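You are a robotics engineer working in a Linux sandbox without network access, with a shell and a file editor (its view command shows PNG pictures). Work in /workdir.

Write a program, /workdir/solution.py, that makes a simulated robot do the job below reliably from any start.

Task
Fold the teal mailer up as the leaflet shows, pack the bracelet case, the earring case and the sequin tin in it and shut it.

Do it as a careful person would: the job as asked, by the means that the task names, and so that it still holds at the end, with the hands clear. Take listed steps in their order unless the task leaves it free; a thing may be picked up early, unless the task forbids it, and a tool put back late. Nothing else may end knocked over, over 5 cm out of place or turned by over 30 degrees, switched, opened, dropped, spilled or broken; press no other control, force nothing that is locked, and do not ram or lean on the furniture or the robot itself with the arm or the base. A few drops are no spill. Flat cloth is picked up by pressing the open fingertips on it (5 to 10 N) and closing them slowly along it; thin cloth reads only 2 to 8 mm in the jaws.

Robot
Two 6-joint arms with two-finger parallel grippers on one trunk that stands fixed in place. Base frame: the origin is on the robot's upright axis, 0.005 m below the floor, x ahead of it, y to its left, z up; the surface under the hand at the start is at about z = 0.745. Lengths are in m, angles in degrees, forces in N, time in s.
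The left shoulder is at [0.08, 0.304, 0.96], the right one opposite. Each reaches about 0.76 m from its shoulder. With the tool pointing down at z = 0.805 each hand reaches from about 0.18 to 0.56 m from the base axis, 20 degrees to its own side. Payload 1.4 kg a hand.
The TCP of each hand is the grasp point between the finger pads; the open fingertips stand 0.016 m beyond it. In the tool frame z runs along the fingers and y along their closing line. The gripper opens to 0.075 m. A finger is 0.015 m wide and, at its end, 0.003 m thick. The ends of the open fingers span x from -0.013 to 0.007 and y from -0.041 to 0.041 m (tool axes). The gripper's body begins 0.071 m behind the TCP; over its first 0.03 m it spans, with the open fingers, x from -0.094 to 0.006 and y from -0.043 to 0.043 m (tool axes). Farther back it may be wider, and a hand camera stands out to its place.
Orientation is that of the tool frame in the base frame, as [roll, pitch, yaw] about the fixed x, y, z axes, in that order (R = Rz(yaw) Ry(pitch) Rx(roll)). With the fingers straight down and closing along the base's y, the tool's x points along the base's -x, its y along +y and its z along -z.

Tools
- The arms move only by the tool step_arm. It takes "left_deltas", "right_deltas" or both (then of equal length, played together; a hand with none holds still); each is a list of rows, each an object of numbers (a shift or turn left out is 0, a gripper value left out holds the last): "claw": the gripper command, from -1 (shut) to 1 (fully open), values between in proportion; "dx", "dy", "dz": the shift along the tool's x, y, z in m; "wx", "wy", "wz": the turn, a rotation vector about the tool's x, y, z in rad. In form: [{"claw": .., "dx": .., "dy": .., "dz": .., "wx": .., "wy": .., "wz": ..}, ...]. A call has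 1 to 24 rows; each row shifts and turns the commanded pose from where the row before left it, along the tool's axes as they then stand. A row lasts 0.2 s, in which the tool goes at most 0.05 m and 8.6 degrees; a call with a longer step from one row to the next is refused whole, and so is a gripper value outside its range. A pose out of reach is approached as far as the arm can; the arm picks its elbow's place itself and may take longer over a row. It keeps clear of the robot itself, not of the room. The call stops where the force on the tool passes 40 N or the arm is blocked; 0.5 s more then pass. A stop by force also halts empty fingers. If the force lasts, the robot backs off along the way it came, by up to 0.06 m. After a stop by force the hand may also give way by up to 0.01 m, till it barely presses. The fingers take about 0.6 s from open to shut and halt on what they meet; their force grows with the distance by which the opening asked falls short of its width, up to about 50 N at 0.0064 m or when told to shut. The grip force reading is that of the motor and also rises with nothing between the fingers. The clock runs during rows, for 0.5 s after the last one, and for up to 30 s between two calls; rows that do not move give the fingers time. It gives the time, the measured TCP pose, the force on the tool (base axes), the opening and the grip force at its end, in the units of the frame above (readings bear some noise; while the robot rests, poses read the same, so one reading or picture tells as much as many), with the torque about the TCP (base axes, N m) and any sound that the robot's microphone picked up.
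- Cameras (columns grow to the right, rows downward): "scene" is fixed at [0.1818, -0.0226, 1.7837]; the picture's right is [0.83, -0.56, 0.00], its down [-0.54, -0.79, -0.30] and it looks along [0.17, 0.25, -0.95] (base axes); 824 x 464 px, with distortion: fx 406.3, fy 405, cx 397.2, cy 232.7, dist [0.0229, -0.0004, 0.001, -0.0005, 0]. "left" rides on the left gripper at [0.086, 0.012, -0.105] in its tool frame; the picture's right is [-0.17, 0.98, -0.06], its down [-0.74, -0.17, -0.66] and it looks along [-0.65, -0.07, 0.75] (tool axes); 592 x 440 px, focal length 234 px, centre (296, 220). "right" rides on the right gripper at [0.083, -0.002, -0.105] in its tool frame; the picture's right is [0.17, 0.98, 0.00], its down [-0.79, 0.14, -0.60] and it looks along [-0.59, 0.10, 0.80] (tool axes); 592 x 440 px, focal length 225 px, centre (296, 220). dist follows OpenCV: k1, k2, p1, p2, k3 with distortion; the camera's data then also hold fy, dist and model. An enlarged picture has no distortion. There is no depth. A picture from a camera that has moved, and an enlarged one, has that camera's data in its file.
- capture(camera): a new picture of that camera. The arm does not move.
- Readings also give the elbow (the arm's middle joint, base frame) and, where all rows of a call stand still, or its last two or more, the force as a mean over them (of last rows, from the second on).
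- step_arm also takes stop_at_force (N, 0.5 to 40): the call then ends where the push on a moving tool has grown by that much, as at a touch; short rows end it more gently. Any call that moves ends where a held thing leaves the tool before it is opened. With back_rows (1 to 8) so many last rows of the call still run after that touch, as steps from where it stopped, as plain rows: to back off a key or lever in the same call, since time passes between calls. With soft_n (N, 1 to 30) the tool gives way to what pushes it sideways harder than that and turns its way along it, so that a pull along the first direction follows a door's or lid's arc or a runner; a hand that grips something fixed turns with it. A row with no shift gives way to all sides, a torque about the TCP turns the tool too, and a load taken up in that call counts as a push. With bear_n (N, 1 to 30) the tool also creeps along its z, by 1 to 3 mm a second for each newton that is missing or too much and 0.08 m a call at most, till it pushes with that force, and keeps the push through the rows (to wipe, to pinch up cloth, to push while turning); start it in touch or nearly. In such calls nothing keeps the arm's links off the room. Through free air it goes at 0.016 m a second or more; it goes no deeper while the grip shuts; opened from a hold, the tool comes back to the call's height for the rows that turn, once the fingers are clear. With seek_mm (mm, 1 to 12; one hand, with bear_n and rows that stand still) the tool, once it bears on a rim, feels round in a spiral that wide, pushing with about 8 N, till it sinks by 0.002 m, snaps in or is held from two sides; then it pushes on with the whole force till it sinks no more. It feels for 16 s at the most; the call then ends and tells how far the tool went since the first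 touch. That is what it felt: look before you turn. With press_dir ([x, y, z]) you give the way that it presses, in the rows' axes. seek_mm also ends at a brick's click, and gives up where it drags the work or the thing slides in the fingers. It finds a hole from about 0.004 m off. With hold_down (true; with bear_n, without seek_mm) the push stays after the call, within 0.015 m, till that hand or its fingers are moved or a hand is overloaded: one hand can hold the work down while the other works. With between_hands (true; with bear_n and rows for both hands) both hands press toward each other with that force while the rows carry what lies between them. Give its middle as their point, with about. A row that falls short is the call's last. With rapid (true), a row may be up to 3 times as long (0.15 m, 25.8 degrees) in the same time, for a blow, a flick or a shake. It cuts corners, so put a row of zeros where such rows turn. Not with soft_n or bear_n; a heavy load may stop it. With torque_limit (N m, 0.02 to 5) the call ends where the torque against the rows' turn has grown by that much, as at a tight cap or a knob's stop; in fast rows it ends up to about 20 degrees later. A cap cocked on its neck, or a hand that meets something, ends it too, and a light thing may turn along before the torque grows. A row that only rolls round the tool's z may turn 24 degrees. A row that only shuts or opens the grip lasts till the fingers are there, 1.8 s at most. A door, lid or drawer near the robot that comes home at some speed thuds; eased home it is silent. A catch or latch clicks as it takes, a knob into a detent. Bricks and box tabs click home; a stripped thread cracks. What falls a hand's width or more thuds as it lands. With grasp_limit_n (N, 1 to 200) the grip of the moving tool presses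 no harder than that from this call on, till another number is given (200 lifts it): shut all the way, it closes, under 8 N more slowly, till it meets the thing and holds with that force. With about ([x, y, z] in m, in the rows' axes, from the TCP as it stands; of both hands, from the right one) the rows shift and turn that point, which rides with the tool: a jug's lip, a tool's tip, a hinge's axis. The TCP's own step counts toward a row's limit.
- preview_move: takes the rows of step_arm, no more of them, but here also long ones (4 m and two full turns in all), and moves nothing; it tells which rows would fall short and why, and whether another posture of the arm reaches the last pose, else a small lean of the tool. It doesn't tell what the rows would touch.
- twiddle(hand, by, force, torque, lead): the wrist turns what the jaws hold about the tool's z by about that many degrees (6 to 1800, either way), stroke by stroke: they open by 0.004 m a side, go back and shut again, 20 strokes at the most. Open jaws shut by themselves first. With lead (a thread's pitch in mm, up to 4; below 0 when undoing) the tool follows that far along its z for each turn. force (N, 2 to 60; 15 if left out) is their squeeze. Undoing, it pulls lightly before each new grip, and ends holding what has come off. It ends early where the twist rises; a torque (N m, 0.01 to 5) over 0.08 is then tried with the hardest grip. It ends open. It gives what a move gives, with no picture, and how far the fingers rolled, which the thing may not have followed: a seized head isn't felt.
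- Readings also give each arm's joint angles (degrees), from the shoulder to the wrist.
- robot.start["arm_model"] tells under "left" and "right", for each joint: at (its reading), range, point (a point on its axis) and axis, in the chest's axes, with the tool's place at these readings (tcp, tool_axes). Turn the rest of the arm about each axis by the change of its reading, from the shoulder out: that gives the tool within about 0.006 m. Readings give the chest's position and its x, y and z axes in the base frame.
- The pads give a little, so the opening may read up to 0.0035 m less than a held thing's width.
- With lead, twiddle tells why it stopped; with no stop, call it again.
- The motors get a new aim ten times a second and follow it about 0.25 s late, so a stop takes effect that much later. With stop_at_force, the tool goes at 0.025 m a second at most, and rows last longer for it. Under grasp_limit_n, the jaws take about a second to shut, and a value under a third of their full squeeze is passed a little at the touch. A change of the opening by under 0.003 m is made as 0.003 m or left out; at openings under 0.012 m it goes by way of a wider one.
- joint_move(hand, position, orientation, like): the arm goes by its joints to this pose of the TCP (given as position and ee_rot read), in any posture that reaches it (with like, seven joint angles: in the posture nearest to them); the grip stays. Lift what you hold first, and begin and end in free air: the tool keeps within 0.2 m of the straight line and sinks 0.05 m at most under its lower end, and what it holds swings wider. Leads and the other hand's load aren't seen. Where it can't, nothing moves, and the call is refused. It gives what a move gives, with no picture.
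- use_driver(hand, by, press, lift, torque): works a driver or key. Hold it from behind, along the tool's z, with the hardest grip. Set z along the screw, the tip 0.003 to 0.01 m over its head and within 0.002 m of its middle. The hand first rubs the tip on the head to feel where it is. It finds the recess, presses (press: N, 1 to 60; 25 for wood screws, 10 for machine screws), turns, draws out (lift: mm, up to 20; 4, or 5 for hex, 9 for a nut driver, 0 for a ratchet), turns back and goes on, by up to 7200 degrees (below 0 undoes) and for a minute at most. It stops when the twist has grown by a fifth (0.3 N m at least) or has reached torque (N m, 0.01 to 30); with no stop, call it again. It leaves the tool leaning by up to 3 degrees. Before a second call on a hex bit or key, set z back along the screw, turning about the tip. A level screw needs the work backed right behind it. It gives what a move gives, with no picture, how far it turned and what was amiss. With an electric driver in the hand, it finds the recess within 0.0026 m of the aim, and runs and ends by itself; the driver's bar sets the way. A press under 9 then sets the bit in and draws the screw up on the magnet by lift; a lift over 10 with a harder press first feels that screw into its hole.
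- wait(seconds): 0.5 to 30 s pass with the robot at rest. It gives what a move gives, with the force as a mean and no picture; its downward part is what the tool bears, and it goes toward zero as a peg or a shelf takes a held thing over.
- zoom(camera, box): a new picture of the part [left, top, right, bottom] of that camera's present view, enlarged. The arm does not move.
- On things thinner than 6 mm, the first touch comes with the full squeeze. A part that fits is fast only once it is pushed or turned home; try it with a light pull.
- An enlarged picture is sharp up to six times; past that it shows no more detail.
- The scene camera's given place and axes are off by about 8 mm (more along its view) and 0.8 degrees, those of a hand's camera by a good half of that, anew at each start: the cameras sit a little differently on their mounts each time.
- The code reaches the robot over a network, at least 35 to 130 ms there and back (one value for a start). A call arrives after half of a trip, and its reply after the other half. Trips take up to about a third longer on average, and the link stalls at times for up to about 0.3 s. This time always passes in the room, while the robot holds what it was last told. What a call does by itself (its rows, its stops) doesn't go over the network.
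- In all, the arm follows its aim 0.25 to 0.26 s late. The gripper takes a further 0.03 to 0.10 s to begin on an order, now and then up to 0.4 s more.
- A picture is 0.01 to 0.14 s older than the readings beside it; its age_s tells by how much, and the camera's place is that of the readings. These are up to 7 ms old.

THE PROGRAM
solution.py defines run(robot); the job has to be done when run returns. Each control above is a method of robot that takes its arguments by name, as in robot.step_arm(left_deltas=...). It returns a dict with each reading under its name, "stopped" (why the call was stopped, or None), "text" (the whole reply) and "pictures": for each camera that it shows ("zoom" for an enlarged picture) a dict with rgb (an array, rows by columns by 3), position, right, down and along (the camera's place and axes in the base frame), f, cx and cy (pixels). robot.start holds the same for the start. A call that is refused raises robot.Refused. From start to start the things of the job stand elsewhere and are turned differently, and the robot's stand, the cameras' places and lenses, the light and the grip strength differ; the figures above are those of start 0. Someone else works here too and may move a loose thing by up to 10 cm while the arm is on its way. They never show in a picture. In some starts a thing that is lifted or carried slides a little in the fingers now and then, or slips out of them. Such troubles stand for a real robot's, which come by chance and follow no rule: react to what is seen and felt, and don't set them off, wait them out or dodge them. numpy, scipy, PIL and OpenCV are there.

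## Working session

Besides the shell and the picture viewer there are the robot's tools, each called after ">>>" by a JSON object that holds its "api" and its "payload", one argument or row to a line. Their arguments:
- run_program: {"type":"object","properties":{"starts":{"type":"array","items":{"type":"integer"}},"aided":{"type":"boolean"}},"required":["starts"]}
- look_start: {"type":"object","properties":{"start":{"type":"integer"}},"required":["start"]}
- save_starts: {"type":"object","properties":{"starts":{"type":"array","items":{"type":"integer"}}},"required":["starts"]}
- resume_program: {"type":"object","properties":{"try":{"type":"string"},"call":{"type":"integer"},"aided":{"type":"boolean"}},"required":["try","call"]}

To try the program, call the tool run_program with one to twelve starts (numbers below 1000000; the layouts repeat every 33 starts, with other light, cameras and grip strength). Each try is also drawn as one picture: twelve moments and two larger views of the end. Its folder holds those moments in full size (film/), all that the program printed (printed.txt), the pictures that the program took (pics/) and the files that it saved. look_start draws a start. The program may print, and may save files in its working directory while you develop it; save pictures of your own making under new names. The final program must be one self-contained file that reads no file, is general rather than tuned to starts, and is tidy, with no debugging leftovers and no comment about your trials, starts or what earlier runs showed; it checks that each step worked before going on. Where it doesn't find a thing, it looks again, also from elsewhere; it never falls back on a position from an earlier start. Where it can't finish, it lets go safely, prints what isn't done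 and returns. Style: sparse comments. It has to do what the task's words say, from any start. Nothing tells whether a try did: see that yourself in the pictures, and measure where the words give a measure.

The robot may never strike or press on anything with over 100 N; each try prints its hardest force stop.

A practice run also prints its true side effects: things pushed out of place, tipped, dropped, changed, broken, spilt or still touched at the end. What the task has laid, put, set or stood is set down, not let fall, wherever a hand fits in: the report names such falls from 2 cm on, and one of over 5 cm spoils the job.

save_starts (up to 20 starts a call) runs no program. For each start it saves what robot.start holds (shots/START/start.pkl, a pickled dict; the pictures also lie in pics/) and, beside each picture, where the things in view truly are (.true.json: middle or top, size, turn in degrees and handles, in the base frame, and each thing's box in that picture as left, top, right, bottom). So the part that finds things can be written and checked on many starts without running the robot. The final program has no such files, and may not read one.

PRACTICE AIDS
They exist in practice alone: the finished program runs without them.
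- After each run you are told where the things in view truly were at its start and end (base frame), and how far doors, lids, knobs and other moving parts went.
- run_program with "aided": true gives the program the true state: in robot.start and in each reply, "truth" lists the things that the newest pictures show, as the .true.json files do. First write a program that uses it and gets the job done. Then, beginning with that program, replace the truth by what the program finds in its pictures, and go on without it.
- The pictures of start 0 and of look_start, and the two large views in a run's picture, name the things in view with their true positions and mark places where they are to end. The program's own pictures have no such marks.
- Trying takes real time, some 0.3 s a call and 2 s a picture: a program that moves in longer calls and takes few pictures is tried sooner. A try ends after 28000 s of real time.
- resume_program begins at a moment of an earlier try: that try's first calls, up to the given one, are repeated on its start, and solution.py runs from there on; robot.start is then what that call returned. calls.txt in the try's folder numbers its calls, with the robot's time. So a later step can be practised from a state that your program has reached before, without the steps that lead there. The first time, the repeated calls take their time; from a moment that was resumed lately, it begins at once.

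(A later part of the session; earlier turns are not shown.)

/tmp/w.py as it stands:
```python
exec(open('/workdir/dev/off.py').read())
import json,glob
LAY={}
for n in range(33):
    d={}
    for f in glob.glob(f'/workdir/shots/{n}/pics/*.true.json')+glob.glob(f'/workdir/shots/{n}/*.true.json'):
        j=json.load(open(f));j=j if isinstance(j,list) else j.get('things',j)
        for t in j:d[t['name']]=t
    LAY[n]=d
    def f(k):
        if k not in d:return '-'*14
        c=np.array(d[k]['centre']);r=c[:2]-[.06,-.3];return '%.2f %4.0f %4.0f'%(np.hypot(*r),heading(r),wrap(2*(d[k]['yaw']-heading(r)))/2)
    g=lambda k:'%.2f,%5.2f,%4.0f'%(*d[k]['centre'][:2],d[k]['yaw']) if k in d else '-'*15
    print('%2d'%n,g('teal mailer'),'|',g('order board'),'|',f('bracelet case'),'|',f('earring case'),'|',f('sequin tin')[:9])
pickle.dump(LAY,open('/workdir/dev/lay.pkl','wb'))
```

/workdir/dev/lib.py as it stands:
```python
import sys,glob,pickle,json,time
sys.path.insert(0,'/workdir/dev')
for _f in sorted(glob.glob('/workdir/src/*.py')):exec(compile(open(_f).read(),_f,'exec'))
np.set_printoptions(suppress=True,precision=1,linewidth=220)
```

```bash
cd /workdir && ls && wc -l src/*.py dev/w.py dev/lib.py && cat src/a_arm.py
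```

```text
dev
old
pics
runs
shots
solution.py
src
start0
  381 src/a_arm.py
  109 src/b_model.py
  292 src/c_sight.py
  326 src/d_plan.py
  605 src/e_job.py
   89 dev/w.py
    4 dev/lib.py
 1806 total
"""Fold a roll-end mailer, pack three things in it and shut it. Lengths are in mm, angles in degrees."""
from contextlib import suppress
from functools import partial
from itertools import product

import cv2
import numpy as np
from scipy.optimize import least_squares
from scipy.spatial import cKDTree
from scipy.spatial.transform import Rotation

METRE = 1000.0
X, Y, Z = np.eye(3)
SIGN = {"left": -1, "right": 1}


class Trouble(Exception):
    """A step did not work."""


class OutOfReach(Trouble):
    """A planned pose has no free posture."""


# ---------------------------------------------------------------- geometry

def sin(degrees):
    return np.sin(np.radians(degrees))


def cos(degrees):
    return np.cos(np.radians(degrees))


def length(vectors):
    return np.linalg.norm(vectors, axis=-1)


def unit(vectors):
    vectors = np.asarray(vectors, float)
    return vectors / np.maximum(length(vectors)[..., None], 1e-12)


def heading(vector):
    return np.degrees(np.arctan2(vector[1], vector[0]))


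def wrap(degrees):
    return (degrees + 180) % 360 - 180


def spin(vector):
    return cv2.Rodrigues(np.asarray(vector, float))[0]


def turn(axis, degrees):
    """Rotation matrices about one axis, for one angle or an array of them."""
    x, y, z = axis
    cross = np.array([[0, -z, y], [z, 0, -x], [-y, x, 0]])
    degrees = np.asarray(degrees, float)[..., None, None]
    return np.eye(3) + sin(degrees) * cross + (1 - cos(degrees)) * (cross @ cross)


def rotvec(matrix):
    return Rotation.from_matrix(matrix).as_rotvec()


def frame(rotation=np.eye(3), origin=(0, 0, 0)):
    pose = np.zeros(np.broadcast_shapes(np.shape(rotation)[:-2], np.shape(origin)[:-1]) + (4, 4))
    pose[..., :3, :3], pose[..., :3, 3], pose[..., 3, 3] = rotation, origin, 1
    return pose


def invert(pose):
    return frame(pose[:3, :3].T, -pose[:3, :3].T @ pose[:3, 3])


def carry(pose, points):
    points = np.asarray(points, float)
    if points.ndim == 1:
        return pose[..., :3, :3] @ points + pose[..., :3, 3]
    return points @ np.swapaxes(pose[..., :3, :3], -1, -2) + pose[..., None, :3, 3]


def about(point, rotation):
    return frame(rotation, point - rotation @ point)


def moved(pose, x=0.0, y=0.0, z=0.0):
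    return frame(origin=(x, y, z)) @ pose


def level(x, y, yaw, z=0.0):
    return frame(turn(Z, yaw), np.stack(np.broadcast_arrays(x, y, z), -1))


def nudge(change):
    """A small change of pose, given as a shift and a turn."""
    return frame(spin(np.radians(change[3:])), change[:3])


def backed(pose, distance):
    return pose @ frame(origin=-distance * Z)


def blend(a, b, share):
    step = rotvec(a[:3, :3].T @ b[:3, :3]) * share
    return frame(a[:3, :3] @ spin(step), a[:3, 3] + (b[:3, 3] - a[:3, 3]) * share)


def apart(a, b):
    """Distance and angle between two poses."""
    angle = length(rotvec(a[:3, :3].T @ b[:3, :3]))
    return np.array([length(a[:3, 3] - b[:3, 3]), np.degrees(angle)])


def attitude(camera_side, lean_x=0.0, lean_y=0.0):
    """Fingers down, camera toward that heading, wrist leaning toward x and y."""
    return spin(np.radians([-lean_y, lean_x, 0.0])) @ turn(Z, camera_side) @ turn(X, 180)


def straddle(point, rotation, gap, toward):
    """The pose with one fingertip at the point and the other one on the given side of it."""
    jaws = rotation[:, 1]
    return frame(rotation, point + jaws * np.sign(jaws @ toward) * gap / 2)


def placed(axes, poses):
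    """Poses of a hand, given in axes that may be mirrored."""
    return axes @ poses @ np.diag([1, np.sign(np.linalg.det(axes).sum()), 1, 1])


def camera_pose(picture):
    axes = np.c_[picture["right"], picture["down"], picture["along"]]
    return frame(spin(rotvec(axes)), METRE * np.array(picture["position"]))


# --------------------------------------------------------------------- arm

JOINTS = [0, 1, 3, 4, 5, 6]
TIP = frame(origin=(-1, 0, 16))
OPEN, NARROW = 75.0, 3.0
WRIST, WRIST_LINK = np.array([-43.0, 0, -182]), 74.0
PLAY = np.array([0.28, 0.7, 0.65, 0.5, 0.48, 0.4])
STIFFNESS = np.radians([80, 80, 85, 14, 11, 11]) * METRE
LEAD = np.array([6, 6, 6, 14, 14, 8])
# Balls as x, y, z and radius: those that the robot keeps off its body, then the hand's real shape.
GUARD = np.array([[-4, 36, -20, 40], [-4, -36, -20, 40], [-7, 48, -72, 44], [-7, -48, -72, 44],
                  [-80, 49, -79, 43], [-80, -49, -79, 43], [-52, 0, -135, 61], [-44, 0, -217, 55],
                  [89, 5, -137, 38]])
FINGER = np.array([[0, 2, -4, 5], [-3, 3, -15, 8], [-8, 5, -28, 12], [-4, 9, -45, 12], [-28, 8, -45, 12],
                   [-6, 14, -68, 17], [-35, 14, -65, 16], [-58, 14, -66, 16], [-82, 14, -73, 16]])
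PALM = np.array([[-15, 28, -92, 21], [-15, -28, -92, 21], [-75, 28, -92, 21], [-75, -28, -92, 21],
                 [-44, 0, -122, 38], [-44, 0, -178, 55], [98, 5, -131, 27], [25, 0, -135, 14], [55, 0, -135, 14]])
RADII = np.r_[FINGER[:, 3], FINGER[:, 3], PALM[:, 3], 42, 55, [42] * 4, [45] * 3]


class Arm:
    """Kinematics of one arm, as read from its motors and as it truly stands."""

    def __init__(self, name, start):
        model = start["arm_model"][name]
        chest = np.array(start["chest position"])
        self.name, self.sign = name, SIGN[name]
        self.home = np.array(model["at"])[JOINTS]
        self.limits = np.array(model["range"], float)[JOINTS] + [3, -3]
        self.limits[2, 0] = 22
        self.points = METRE * (np.array(model["point"])[JOINTS] + chest)
        self.axes = unit(np.array(model["axis"])[JOINTS])
        self.tool = frame(spin(rotvec(np.array(model["tool_axes"]).T)), METRE * (model["tcp"] + chest))
        self.home_shape = self.shape(self.tool @ TIP)
        self.sense = np.sign(self.shape(self.chain(self.home + 0.5)[0] @ TIP) - self.home_shape)
        self.offset = np.zeros(6)
        self.sag = np.array([0, -1.43, 0, -1.15, 0, 0]) / METRE
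        read = Rotation.from_euler("xyz", start[name + "_ee_rot"], degrees=True).as_matrix()
        read = frame(read, METRE * np.array(start[name + "_position"]))
        self.eye = invert(read @ TIP) @ camera_pose(start["pictures"][name])
        self.q, self.goal = self.home.copy(), self.home.copy()
        self.slack, self.load = np.zeros(6), np.zeros(9)
        self.command, self.gap = self.tool.copy(), OPEN

    def chain(self, q):
        """The TCP's pose and each joint's point and axis."""
        pose, points, axes = frame(origin=np.zeros(q.shape[:-1] + (3,))), [], []
        for i, (point, axis) in enumerate(zip(self.points, self.axes)):
            points.append(carry(pose, point))
            axes.append(pose[..., :3, :3] @ axis)
            pose = pose @ about(point, turn(axis, q[..., i] - self.home[i]))
        return pose @ self.tool, np.stack(points, -2), np.stack(axes, -2)

    def tip(self, q=None):
        """The true pose of the point between the fingertips."""
        q = self.q if q is None else q
        _, points, axes = self.chain(q)
        lever = points[..., 5:, :] - points
        droop = self.sag * (axes[..., 0] * lever[..., 1] - axes[..., 1] * lever[..., 0])
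        return self.chain(q + self.offset + droop)[0] @ TIP

    def balls(self, q, gap):
        """The middles of the balls that stand for the whole arm."""
        pose, points, axes = self.chain(q + self.offset)
        finger = FINGER[:, :3] + gap / 2 * Y
        hand = carry(pose @ TIP, np.vstack([finger, finger * [1, -1, 1], PALM[:, :3]]))
        shoulder, elbow, wrist = (points[..., i:i + 1, :] for i in (1, 2, 3))
        outward = axes[..., 4:5, :] * np.sign(self.axes[4] @ (self.points[4] - self.points[0]))
        motor = carry(pose @ TIP, [WRIST]) + 55 * outward
        share = np.arange(5)[:, None] / 4
        return np.concatenate([hand, motor, wrist + share * (elbow - wrist),
                               elbow + share[1:4] * (shoulder - elbow)], -2)

    def bearing(self, point):
        return heading(point - self.points[0])

    def shape(self, poses):
        """The six angles that the arm's links make for these fingertip poses."""
        upper, fore = length(np.diff(self.points[1:4], axis=0))
        reach = carry(poses, WRIST) - self.points[0]
        base = np.arctan2(reach[..., 1], reach[..., 0])
        out = np.stack([np.cos(base), np.sin(base), 0 * base], -1)
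        aside = np.cross(Z, out)
        x, y, z = np.moveaxis(poses[..., :3, :3], -1, 0)
        pitch = np.arctan2((z * out).sum(-1), -z[..., 2])
        shoulder = self.points[1] - self.points[0]
        ahead = (reach * out).sum(-1) - length(shoulder[:2]) - WRIST_LINK * np.sin(pitch)
        above = reach[..., 2] - shoulder[2] + WRIST_LINK * np.cos(pitch)
        elbow = np.arccos(np.clip((ahead ** 2 + above ** 2 - upper ** 2 - fore ** 2) / (2 * upper * fore), -1, 1))
        rise = np.arctan2(above, ahead) + np.arctan2(fore * np.sin(elbow), upper + fore * np.cos(elbow))
        x, y, z = ((axis * aside).sum(-1) for axis in (x, y, z))
        angles = [base, rise, elbow, rise - elbow - pitch, np.arcsin(z.clip(-1, 1)), np.arctan2(x, y)]
        return np.degrees(np.stack(angles, -1))

    def inverse(self, poses):
        return self.home + self.sense * (self.shape(poses) - self.home_shape) - self.offset

    def solve(self, pose):
        """Joint readings at which the fingertips truly have this pose, or nearly so at a joint's end."""
        q = wanted = self.inverse(pose)
        if self.ease(pose) < -8:
            raise OutOfReach(f"the {self.name} hand cannot reach {pose[:3, 3].round().tolist()}")
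        for _ in range(2):
            q = q + wanted - self.inverse(self.tip(q))
        return np.clip(q, *self.limits.T)

    def ease(self, poses):
        """How far poses stay from the joints' ends (degrees) and from the robot's body (mm)."""
        q = self.inverse(poses)
        joints = np.minimum(q - self.limits[:, 0], self.limits[:, 1] - q).min(-1)
        x, y, z = np.moveaxis(carry(poses, GUARD[:, :3]), -1, 0)
        beam = length(np.maximum(np.stack([x - 140, np.abs(z - 823) - 25, np.abs(y) - 420], -1), 0))
        mount = np.hypot(np.maximum(np.hypot(x - 60, np.abs(y) - 300) - 40, 0), np.maximum(z - 970, 0))
        room = np.minimum(np.minimum(beam, mount), np.hypot(x, y)) - GUARD[:, 3]
        return np.minimum(joints, room.min(-1) - 8)

    def order(self, q, load):
        """The pose to command so that the soft joints settle at q.

        The load is the force to exert, followed by a learnt lead for each joint.
        """
        self.slack = np.clip(self.slack + (q - self.goal) / 0.12, -1, 1)
        self.goal, self.load = q, load
        now, points, axes = self.chain(q)
        torque = np.cross(axes, (now @ TIP)[:3, 3] - points) @ load[:3]
        aim = q + PLAY * self.slack + torque / STIFFNESS + load[3:]
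        margin = np.array([2.5, 2.5, 6, 2.5, 2.5, 2.5])
        return self.chain(np.clip(aim, self.limits[:, 0] - margin, self.limits[:, 1] + margin))[0]

    def row(self, pose, gap):
        step = invert(self.command) @ pose
        self.command, self.gap = pose, gap
        values = np.r_[step[:3, 3] / METRE, rotvec(step[:3, :3]), np.clip(2 * gap / OPEN - 1, -1, 1)]
        return dict(zip(("dx", "dy", "dz", "wx", "wy", "wz", "claw"), values.tolist()))


class Path:
    """Planned rows of one arm, each as joint readings, load and opening. Its aims are given in some axes."""

    def __init__(self, arm, axes=np.eye(4)):
        self.arm, self.axes, self.rows = arm, axes, []
        self.q, self.load, self.gap = arm.goal, arm.load, arm.gap

    @property
    def pose(self):
        return placed(invert(self.axes), self.arm.tip(self.q))

    def add(self, postures, force=None, gap=None, relax=False):
        load = np.zeros(9) if relax else self.load.copy()
        if force is not None:
            load[:3] = self.axes[:3, :3] @ force
        gap = self.gap if gap is None else gap
        for i, q in enumerate(postures, 1):
            self.rows.append((q, self.load + (load - self.load) * i / len(postures), gap))
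        self.q, self.load, self.gap = postures[-1], load, gap
        return self

    def line(self, pose, step=20, rows=1, **options):
        begin = self.pose
        count = max(rows, int(np.ceil(max(apart(begin, pose) / [step, 7.5]))))
        poses = [placed(self.axes, blend(begin, pose, i / count)) for i in range(1, count + 1)]
        return self.add([self.arm.solve(pose) for pose in poses], **options)

    def shift(self, x=0.0, y=0.0, z=0.0, **options):
        return self.line(moved(self.pose, x, y, z), **options)

    def back(self, distance, **options):
        return self.line(backed(self.pose, distance), **options)

    def stay(self, rows=1, **options):
        return self.add([self.q] * rows, **options)

    def unload(self, rows=3):
        """Stop pushing, where the hand has really got to."""
        return self.add(list(np.linspace(self.q, self.arm.q, rows + 1)[1:]), relax=True)

    def swing(self, end, gap=None):
        """Go by the joints, through free air."""
        marks = self.arm.tip(np.linspace(self.q, end, 7))
        spans = np.array([apart(a, b) for a, b in zip(marks, marks[1:])]) / [32, 6.8]
        count = max(1, int(np.ceil(6 * spans.max())))
        return self.add(list(np.linspace(self.q, end, count + 1)[1:]), gap=gap, relax=True)


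class Body:
    """Both arms, and the calls that move them."""

    def __init__(self, robot):
        self.robot = robot
        self.arms = {name: Arm(name, robot.start) for name in SIGN}
        self.left, self.right = self.arms["left"], self.arms["right"]
        self.reply = robot.start
        self.clicked = False

    def other(self, arm):
        return self.left if arm is self.right else self.right

    def opening(self, arm):
        return METRE * self.reply[arm.name + "_finger_gap"]

    def note(self, reply):
        self.reply = reply
        self.clicked |= "click" in reply["text"]
        for name, arm in self.arms.items():
            arm.q = np.array(reply[name + "_joint angles"])[JOINTS]

    def settle(self, arm):
        """Make the commanded pose known again: it becomes the present one."""
        pose = arm.chain(arm.q)[0]
        angles = Rotation.from_matrix(pose[:3, :3]).as_euler("xyz", degrees=True)
        with suppress(self.robot.Refused):
            self.note(self.robot.joint_move(hand=arm.name, position=(pose[:3, 3] / METRE).tolist(),
                                            orientation=angles.tolist()))
        arm.command, arm.goal = pose, arm.q.copy()
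        arm.slack, arm.load = np.zeros(6), np.zeros(9)

    def play(self, path, **options):
        arm, rows = path.arm, []
        for q, load, gap in path.rows:
            begin, end = arm.command, arm.order(q, load)
            parts = int(max(apart(begin, end) / [49, 8.5])) + 1
            rows += [arm.row(blend(begin, end, k / parts), gap) for k in range(1, parts + 1)]
        for first in range(0, len(rows), 24):
            try:
                self.note(self.robot.step_arm(**{arm.name + "_deltas": rows[first:first + 24]}, **options))
                fault = self.reply["stopped"] or "out of reach" in self.reply["text"] and "an arm fell short"
            except self.robot.Refused as refusal:
                fault = str(refusal)
            if fault:
                self.settle(self.left)
                self.settle(self.right)
                raise Trouble(fault)

    def steer(self, path, within=3.0, tries=2, gain=0.8, **options):
        """Play the path, then lead each joint by what it lags behind. Gives the distance still missing."""
        arm = path.arm
        for _ in range(tries):
            self.play(path, **options)
            arm.load = np.r_[arm.load[:3], np.clip(arm.load[3:] + gain * (arm.goal - arm.q), -LEAD, LEAD)]
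            miss = apart(arm.tip(), arm.tip(arm.goal))[0]
            if miss < within:
                break
            path = Path(arm).stay()
        return miss
```

```bash
cd /workdir && cat src/b_model.py && cat src/c_sight.py
```

```text
# ------------------------------------------------------------------ mailer
# Its axes: u to its right, v toward the lid, z up; the origin lies in the middle of the floor's card.

HALF_CARD = 1.3


def mirrored(half):
    return half + [(-u, v) for u, v in reversed(half)]


def cut_panels():
    """Each panel of the blank: its parent, its hinge's place and outward way, and its outline in mm."""
    panels = {
        "floor": (None, 0, X, mirrored([(98.2, -61.5), (98.2, 61.5)])),
        "front": ("floor", 61.5, -Y, mirrored([(4, -114.8), (9, -119.5), (10.3, -124.5), (95.3, -124.5),
                                               (95.3, -61.5)])),
        "back": ("floor", 61.5, Y, mirrored([(95.3, 61.5), (95.3, 124.5)])),
        "lid": ("back", 124.5, Y, mirrored([(87.3, 124.5), (87.3, 243.9)])),
        "tuck": ("lid", 243.9, Y, mirrored([(82.5, 243.9), (82.5, 276), (81.3, 284), (77, 291.5),
                                            (69, 297.7), (59, 300)])),
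    }
    ear = [(95.3, 65), (149, 65), (153, 69), (153, 107), (128.5, 120.5), (95.3, 122.5)]
    wing = [(87.3, 127), (96, 128.5), (105, 133), (113, 139), (123, 149.5), (141, 177.5), (141, 218),
            (87.3, 236.5)]
    for side, sign in (("left", -1), ("right", 1)):
        for name, parent, place, outline in (
                ("front ear", "front", 95.3, [(u, -v) for u, v in reversed(ear)]),
                ("back ear", "back", 95.3, ear),
                ("wing", "lid", 87.3, wing),
                ("outer", "floor", 98.2, [(98.2, -62.8), (161.2, -62.8), (161.2, 62.8), (98.2, 62.8)]),
                ("top", side + " outer", 161.2, [(161.2, -59), (168, -59), (168, 59), (161.2, 59)]),
                ("inner", side + " top", 168, [(168, -58.7), (230, -56), (230, 56), (168, 58.7)])):
            panels[f"{side} {name}"] = (parent, place, sign * X, [(sign * u, v) for u, v in outline][::sign])
    return panels


PANELS = cut_panels()
NAMES = list(PANELS)
HINGES = NAMES[1:]


def draw_blank():
    """A map of the flat blank that gives each panel's index, at two cells a mm."""
    cells = np.full((1280, 1280), -1, np.int16)
    for index, (*_, outline) in enumerate(PANELS.values()):
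        cv2.fillPoly(cells, [np.int32(np.round(2 * np.array(outline) + 640))], index)
    return cells


BLANK = draw_blank()


def panel_at(points):
    cells = np.clip(2 * points[..., :2] + 640.5, 0, 1279).astype(int)
    return BLANK[cells[..., 1], cells[..., 0]]


def trace_edges(spacing=5):
    """Points along the panels' outlines, their outward directions and their panels."""
    points, outward, owners = [], [], []
    for index, (*_, outline) in enumerate(PANELS.values()):
        corners = np.c_[outline, np.zeros(len(outline))]
        for a, b in zip(corners, np.roll(corners, -1, 0)):
            count = int(length(b - a) / spacing)
            points += [a + (b - a) * (i + 0.5) / count for i in range(count)]
            outward += [np.cross(unit(b - a), Z)] * count
            owners += [index] * count
    return np.array(points), np.array(outward), np.array(owners)


def lineage(name):
    return [name] + lineage(PANELS[name][0]) if name else []


EDGE, EDGE_OUT, EDGE_PANEL = trace_edges()
EDGE_NEIGHBOUR = panel_at(EDGE + EDGE_OUT)
HANGS_ON = np.array([[hinge in lineage(name) for hinge in HINGES] for name in NAMES])
SKIN = np.vstack([(EDGE - EDGE_OUT)[::4], np.mgrid[-220:221:20, -115:300:20, :1].reshape(3, -1).T])
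SKIN = SKIN[panel_at(SKIN) >= 0]


def fold(angles):
    """The pose of each panel in the mailer's axes for these hinge angles."""
    poses = {}
    for name, (parent, place, outward, _) in PANELS.items():
        hinge = about(place * outward, turn(np.cross(outward, Z), angles.get(name, 0.0)))
        poses[name] = poses[parent] @ hinge if parent else np.eye(4)
    return np.array(list(poses.values()))


def each(matrices, vectors):
    return (matrices[:, :3, :3] @ vectors[..., None])[..., 0]


def skin(angles):
    """Points all over the folded card."""
    poses = fold(angles)[panel_at(SKIN)]
    return each(poses, SKIN) + poses[:, :3, 3]


def cast(panels, origin, rays):
    """How far each ray goes till it meets a panel."""
    starts = each(panels.swapaxes(1, 2), origin - panels[:, :3, 3])[:, None]
    ways = rays @ panels[:, :3, :3]
    distance = -starts[..., 2] / (ways[..., 2] + 1e-9)
    met = panel_at(starts + distance[..., None] * ways) == np.arange(len(panels))[:, None]
    return np.where(met & (distance > 0), distance, np.inf).min(0)


# ------------------------------------------------------------------- sight

def tint(rgb):
    """Red and blue against green, as logarithms."""
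    light = np.log(rgb.astype(np.float32) + 8)
    return light[..., ::2] - light[..., 1:2]


def grey_of(picture):
    colours = tint(picture["rgb"])
    return np.median(colours[(picture["rgb"].max(-1) > 70) & (np.abs(colours[..., 0]) < 0.4)], axis=0)


def pick(image, pixels, outside=0):
    """The image's values at these pixels."""
    grid = np.float32(pixels).reshape(-1, *pixels.shape[-2:])
    values = cv2.remap(image, grid, None, cv2.INTER_LINEAR, borderValue=outside)
    return values.reshape(pixels.shape[:-1] + image.shape[2:])


def project(lens, points):
    """Pixels of points that are given in a camera's axes."""
    x, y = np.moveaxis(np.clip(points[..., :2] / np.maximum(points[..., 2:], 1), -3, 3), -1, 0)
    k1, k2, p1, p2, k3 = np.zeros(5) if lens.get("dist") is None else lens["dist"]
    square = x * x + y * y
    bulge = 1 + square * (k1 + square * (k2 + square * k3)) + 2 * (p1 * y + p2 * x)
    return np.stack([(x * bulge + p2 * square) * lens["f"] + lens["cx"] - 0.5,
                     (y * bulge + p1 * square) * lens.get("fy", lens["f"]) + lens["cy"] - 0.5], -1)


class View:
    """A picture, the pose of its camera, and how far that pose may be off (mm, degrees)."""

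    def __init__(self, picture, pose, doubt, grey, balls):
        self.picture, self.pose, self.doubt = picture, pose, np.repeat(doubt, 3)
        self.rgb = cv2.GaussianBlur(picture["rgb"].astype(np.float32), (0, 0), 0.7)
        self.tint = tint(self.rgb) - np.float32(grey)
        self.teal = np.clip((-self.tint[..., 0] - 0.15) / 0.2, 0, 1)
        self.green = np.maximum(self.rgb[..., 1] - self.rgb[..., 0] * np.float32(np.exp(-grey[0])), 0)
        self.hidden = self.covered(balls)

    def pixels(self, points):
        return project(self.picture, carry(invert(self.pose), points))

    def covered(self, balls):
        """Where these balls stand in the way."""
        rows, columns = self.teal.shape
        y, x = np.mgrid[2:rows:4, 2:columns:4]
        lens = self.picture
        rays = unit(np.stack([x - lens["cx"], y - lens["cy"], 0 * x + lens["f"]], -1))
        middles, radii = carry(invert(self.pose), balls[:, :3]), balls[:, 3]
        tangent = (middles ** 2).sum(1) - radii ** 2
        apart_from_lens = tangent > 30 ** 2
        met = (rays @ middles[apart_from_lens].T > np.sqrt(tangent[apart_from_lens])).any(-1)
        return cv2.resize(cv2.dilate(np.float32(met), np.ones((3, 3))), (columns, rows))

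    def edges(self, box, angles, change, span):
        """For each edge point in sight: how it shifts with each unknown, and how well each shift suits."""
        into = invert(self.pose @ nudge(change))
        panels = into @ box @ fold(angles)
        own = panels[EDGE_PANEL]
        points, outward, normal = each(own, EDGE) + own[:, :3, 3], each(own, EDGE_OUT), own[:, :3, 2]
        facing = -(unit(points) * normal).sum(1)
        points = points + HALF_CARD * normal * np.sign(facing)[:, None]
        pixels = project(self.picture, points)
        rates = np.stack([project(self.picture, points + axis) - pixels for axis in np.eye(3)], 1)
        across = unit((np.cross(normal, outward)[..., None] * rates).sum(1)[:, ::-1] * [1, -1])
        across *= np.sign(((outward[..., None] * rates).sum(1) * across).sum(1))[:, None]
        slope = (rates * across[:, None]).sum(-1)

        def depth(shift):
            return cast(panels, np.zeros(3), unit(points + shift * unit(slope)))

        lone = np.isinf(depth(3.5)) & np.isinf(depth(7))
        cut = EDGE_NEIGHBOUR < 0
        bent = (normal * panels[EDGE_NEIGHBOUR, :3, 2]).sum(1) < cos(35)
        ends = lone | cut & ((unit(points) * outward).sum(1) < -0.3)
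        inside = depth(-2.5)
        keep = ((cut | bent) & (np.abs(facing) > 0.08) & (points[:, 2] > 30) & (inside < np.inf)
                & (depth(0) > length(points) - 6) & (pick(self.hidden, pixels, 1) < 0.5))
        if not keep.any():
            return np.zeros((0, len(HINGES) + 9)), np.zeros((0, 4 * span + 1))

        axes = np.vstack([panels[0, :3, 2], each(panels[1:], np.cross([PANELS[n][2] for n in HINGES], Z))])
        pivots = each(panels, np.array([place * way for _, place, way, _ in PANELS.values()])) + panels[:, :3, 3]
        turning = np.radians((np.cross(axes, points[:, None] - pivots) * slope[:, None]).sum(-1))
        turning[:, 1:] *= HANGS_ON[EDGE_PANEL]
        shifts = np.c_[slope @ panels[0, :3, :2], turning, -slope, np.radians(np.cross(slope, points))]
        return shifts[keep], self.profiles(pixels[keep], across[keep], span, ends[keep, None], lone[keep, None])

    def profiles(self, pixels, across, span, ends, lone):
        """How much like the card's edge the picture looks, each half pixel along these lines."""
        line = pixels[:, None] + np.arange(-span - 4, span + 4.1, 0.5)[:, None] * across[:, None]
        green, teal, hidden = pick(self.green, line), pick(self.teal, line), pick(self.hidden, line, 1)

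        def at(values, shift):
            return values[:, 8 + shift:values.shape[1] - 8 + shift]

        drop = (at(green, -2) - at(green, 2)) / (np.maximum(at(green, -5), at(green, 5)) + 8)
        match = np.where(ends, np.maximum(drop, 0), np.abs(drop)) * at(teal, -5) * (1 - 0.8 * lone * at(teal, 8))
        return np.where(at(hidden, 0) > 0.5, 0.1, np.tanh(match))


def search(shifts, profiles, state, doubt):
    """The change of the unknowns that puts the most edge points on edges."""
    middle, rows = profiles.shape[1] // 2, np.arange(len(profiles))[:, None]
    width = middle // 8 | 1
    merit = np.pad(cv2.blur(cv2.dilate(np.float32(profiles), np.ones((1, width))), (width, 1)), ((0, 0), (1, 1)))
    singles = np.eye(len(state))[:, None] * np.linspace(-3, 3, 61)[:, None]
    places = np.array(list(product(np.linspace(-2.5, 2.5, 15), repeat=3))) @ np.eye(len(state))[:3]
    step = np.zeros(len(state))
    for moves in [places, *singles[3:3 + len(HINGES)], places / 5]:
        trials = step + moves * doubt
        cells = np.clip(2 * shifts @ trials.T + middle + 1.5, 0, 2 * middle + 2).astype(int)
        step = trials[np.argmax(merit[rows, cells].sum(0) - (((state + trials) / doubt) ** 2).sum(1))]
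    return step


def polish(shifts, profiles, state, doubt):
    """The change of the unknowns that brings edge points onto the nearest edges, and the doubt that is left."""
    middle, rows = profiles.shape[1] // 2, np.arange(len(profiles))
    peak = np.argmax((profiles * (1 - 0.4 * np.abs(np.linspace(-1, 1, 2 * middle + 1))))[:, 1:-1], 1) + 1
    before, best, after = (profiles[rows, peak + k] for k in (-1, 0, 1))
    miss = (peak - middle + np.clip((after - before) / np.maximum(4 * best - 2 * before - 2 * after, 1e-3), -1, 1)) / 2
    step = np.zeros(len(state))
    for _ in range(4):
        weight = (best > 0.15) * best / (1 + (middle / 6) ** 2) / (1 + ((miss - shifts @ step) * 8 / middle) ** 2)
        spread = np.linalg.inv(shifts.T * weight @ shifts + np.diag(doubt ** -2.0))
        step = spread @ (shifts.T * weight @ miss - state / doubt ** 2)
    return step, np.sqrt(np.diag(spread)), np.sum(best > 0.25)


class Fit:
    """The mailer's model laid on the edges in some views. The doubt is that of its x, y, yaw and hinges."""

    def __init__(self, views, box, angles, doubt):
        count = len(doubt)
        doubt = np.concatenate([doubt] + [view.doubt for view in views])
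        state = np.zeros(len(doubt))
        for span in (60, 40, 24, 12, 7, 4, 3):
            self.box = box @ level(*state[:3])
            self.angles = {name: angles[name] + change for name, change in zip(HINGES, state[3:])}
            changes = state[count:].reshape(-1, 6)
            self.cameras = [view.pose @ nudge(change) for view, change in zip(views, changes)]
            found = [view.edges(self.box, self.angles, change, span) for view, change in zip(views, changes)]
            shifts = np.vstack([np.c_[own[:, :count], np.kron(which, own[:, count:])]
                                for which, (own, _) in zip(np.eye(len(views)), found)])
            profiles = np.vstack([own for _, own in found])
            if span > 20 and len(profiles):
                state += search(shifts, profiles, state, doubt)
            else:
                step, left, self.matched = polish(shifts, profiles, state, doubt)
                state += step
        self.doubt, self.share = left[:count], self.matched / max(len(profiles), 1)


# -------------------------------------------------------------------- room

CELL = 4
GRID = np.stack(np.meshgrid(np.arange(0, 940, CELL), np.arange(-760, 900, CELL), 0.0, indexing="ij"), -1)[:, :, 0]
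MOUNTS = np.array([[60, y, z, 62] for y in (-300, 300) for z in (870, 930, 990)])


def disc(radius):
    return cv2.getStructuringElement(cv2.MORPH_ELLIPSE, (2 * radius + 1,) * 2)


def from_above(view, height):
    """The pixels of a level grid, and which of its cells the robot leaves in sight."""
    cells, lens = GRID + height * Z, view.pose[:3, 3]
    pixels = view.pixels(cells)
    seen = pick(view.hidden, pixels, 1) < 0.05
    for top in (800, 850):
        x, y, _ = np.moveaxis(cells + (lens - cells) * (top - height) / (lens[2] - height), -1, 0)
        seen &= (x > 165) | (np.abs(y) > 445)
    return pixels, seen


def find_blank(view, height):
    """The rough pose of the flat blank, or None."""
    pixels, seen = from_above(view, height)
    teal = (pick(view.teal, pixels) > 0.5) & (pick(view.tint, pixels)[..., 1] < 0.3)
    votes = np.float32(seen * (2.0 * teal - 1))
    patch = np.stack(np.meshgrid(*[np.arange(-340, 341, CELL)] * 2, 0.0, indexing="ij"), -1)[:, :, 0]
    best, pose = 0.25, None
    for yaw in range(-180, 180, 4):
        card = np.float32(panel_at(patch @ turn(Z, yaw)) >= 0)
        score = cv2.filter2D(votes, -1, 2 * card - cv2.dilate(card, disc(5)), borderType=cv2.BORDER_CONSTANT)
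        if score.max() / card.sum() > best:
            best, pose = score.max() / card.sum(), level(*GRID.reshape(-1, 3)[score.argmax(), :2], yaw, height)
    return pose


class Room:
    """The table's front edge and what stands on the table beside the mailer."""

    def __init__(self, views, box, things):
        self.height = box[2, 3]
        colours, contrast = np.full(GRID.shape, np.nan, np.float32), np.full(GRID.shape[:2], np.inf)
        for view in views:
            pixels, seen = from_above(view, self.height)
            light = np.log(cv2.GaussianBlur(pick(view.rgb, pixels), (0, 0), 0.7) + 8)
            steps = cv2.morphologyEx(light, cv2.MORPH_GRADIENT, disc(1)).max(-1)
            seen = cv2.erode(np.uint8(seen), disc(3)) > 0
            colours[seen], contrast[seen] = np.fmax(colours, light)[seen], np.minimum(contrast, steps)[seen]
        card = cv2.dilate(np.uint8(panel_at(carry(invert(box), GRID)) >= 0), disc(3)) > 0
        colours[card] = np.nan
        self.edge = self.front_edge(colours, box)
        rough = np.uint8((contrast > 0.13) & np.isfinite(contrast) & ~card & (self.depth(GRID) > 16))
        _, labels, stats, _ = cv2.connectedComponentsWithStats(rough)
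        self.clutter = (rough > 0) & (stats[labels, cv2.CC_STAT_AREA] > 25)
        cells = GRID[::2, ::2][self.clutter[::2, ::2]]
        middles = np.reshape([pose[:2, 3] for pose in things.values()], (-1, 2))
        tall = cells[length(cells[:, None, :2] - middles).min(1, initial=np.inf) > 110]
        self.fixed = np.vstack([cells + 4 * Z] + [tall[::2] + z * Z for z in range(25, 200, 25)]) + self.height * Z
        self.set_out(things)

    def set_out(self, things):
        self.obstacles = cKDTree(np.vstack([self.fixed] + [carry(pose, rim(name)) for name, pose in things.items()]))

    @staticmethod
    def front_edge(colours, box):
        """The line x = a + b y across which the colour changes the most steadily."""
        a, b = np.meshgrid(np.arange(100, 420, 3.0), np.arange(-0.4, 0.4, 0.01))
        y = np.arange(-450, 750, 8.0)
        cells = (np.stack(np.broadcast_arrays(y, a[..., None] + b[..., None] * y), -1) - GRID[0, 0, 1::-1]) / CELL
        step = np.abs(pick(colours, cells + [0, 1.5], np.nan) - pick(colours, cells - [0, 1.5], np.nan)).max(-1)
        beyond = np.abs(pick(colours, cells + [0, 9], np.nan) - pick(colours, cells + [0, 2], np.nan)).max(-1)
        score = np.nansum(np.minimum(step, 0.2) - np.minimum(beyond, 0.2) - 0.04, -1)
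        score[a + b * box[1, 3] > box[0, 3] - 50] = 0
        best = score.argmax()
        return (a.flat[best], b.flat[best]) if score.max() > 1 else (150.0, 0.0)

    def depth(self, points):
        """How far points lie behind the table's front edge."""
        return points[..., 0] - self.edge[0] - self.edge[1] * points[..., 1]


# ------------------------------------------------------------------ things

THICK, BOARD = 17, 9
# Length, width, the turn after which it looks the same, and tint.
THINGS = {
    "bracelet case": (100, 40, 180, (0.27, 0.49)),
    "earring case": (50, 50, 90, (0.86, 0.03)),
    "sequin tin": (44, 44, 15, (0.21, -0.77)),
}
COMPASS = turn(Z, np.arange(0, 360, 15)) @ X


def corners(name):
    """The corners of a thing's coloured part, from the middle of its underside."""
    long, wide, period, _ = THINGS[name]
    if period < 90:
        return (wide / 2 - 2.5) * COMPASS + THICK * Z
    return np.array(list(product((-long / 2, long / 2), (-wide / 2, wide / 2), (4, THICK))))


def rim(name):
    """Points round a thing's top."""
    long, wide, period, _ = THINGS[name]
    ring = COMPASS if period < 90 else COMPASS / np.abs(COMPASS).max(1)[:, None]
    return ring * [long / 2, wide / 2, 0] + THICK * Z


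def find_thing(view, name, height):
    """How badly the best patch of its colour suits its shape (mm), and the pose that this gives."""
    *_, period, colour = THINGS[name]
    along = view.tint @ np.float32(unit(colour))
    lens, ways, best = view.picture, COMPASS[:, :2].T, (np.inf, None)
    mask = np.uint8((along > 0.45 * length(colour)) & (along > cos(28) * length(view.tint)))
    mask = cv2.morphologyEx(mask, cv2.MORPH_CLOSE, disc(1 + int(4 * lens["f"] / (view.pose[2, 3] - height))))
    patches, _ = cv2.findContours(mask, cv2.RETR_EXTERNAL, cv2.CHAIN_APPROX_NONE)
    for patch in sorted(patches, key=cv2.contourArea)[-6:]:
        x, y = patch.mean((0, 1))
        ray = view.pose[:3, :3] @ [x - lens["cx"], y - lens["cy"], lens["f"]]
        scale = (height + THICK - view.pose[2, 3]) / min(ray[2], -1e-3)
        middle, extent = view.pose[:3, 3] + scale * ray, (patch[:, 0] @ ways).max(0) + 0.4
        if not 400 < cv2.contourArea(patch) * scale ** 2 < 12000 or scale > 4:
            continue

        def misfit(place):
            return scale * ((view.pixels(carry(level(*place, height), corners(name))) @ ways).max(0) - extent)

        guess = min(([*middle[:2], yaw] for yaw in range(0, period, 15)), key=lambda place: length(misfit(place)))
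        result = least_squares(misfit, guess, max_nfev=12)
        error = result.fun.std() + abs(result.fun.mean()) / 4
        if error < best[0]:
            best = error, level(*result.x, height)
    return best
```

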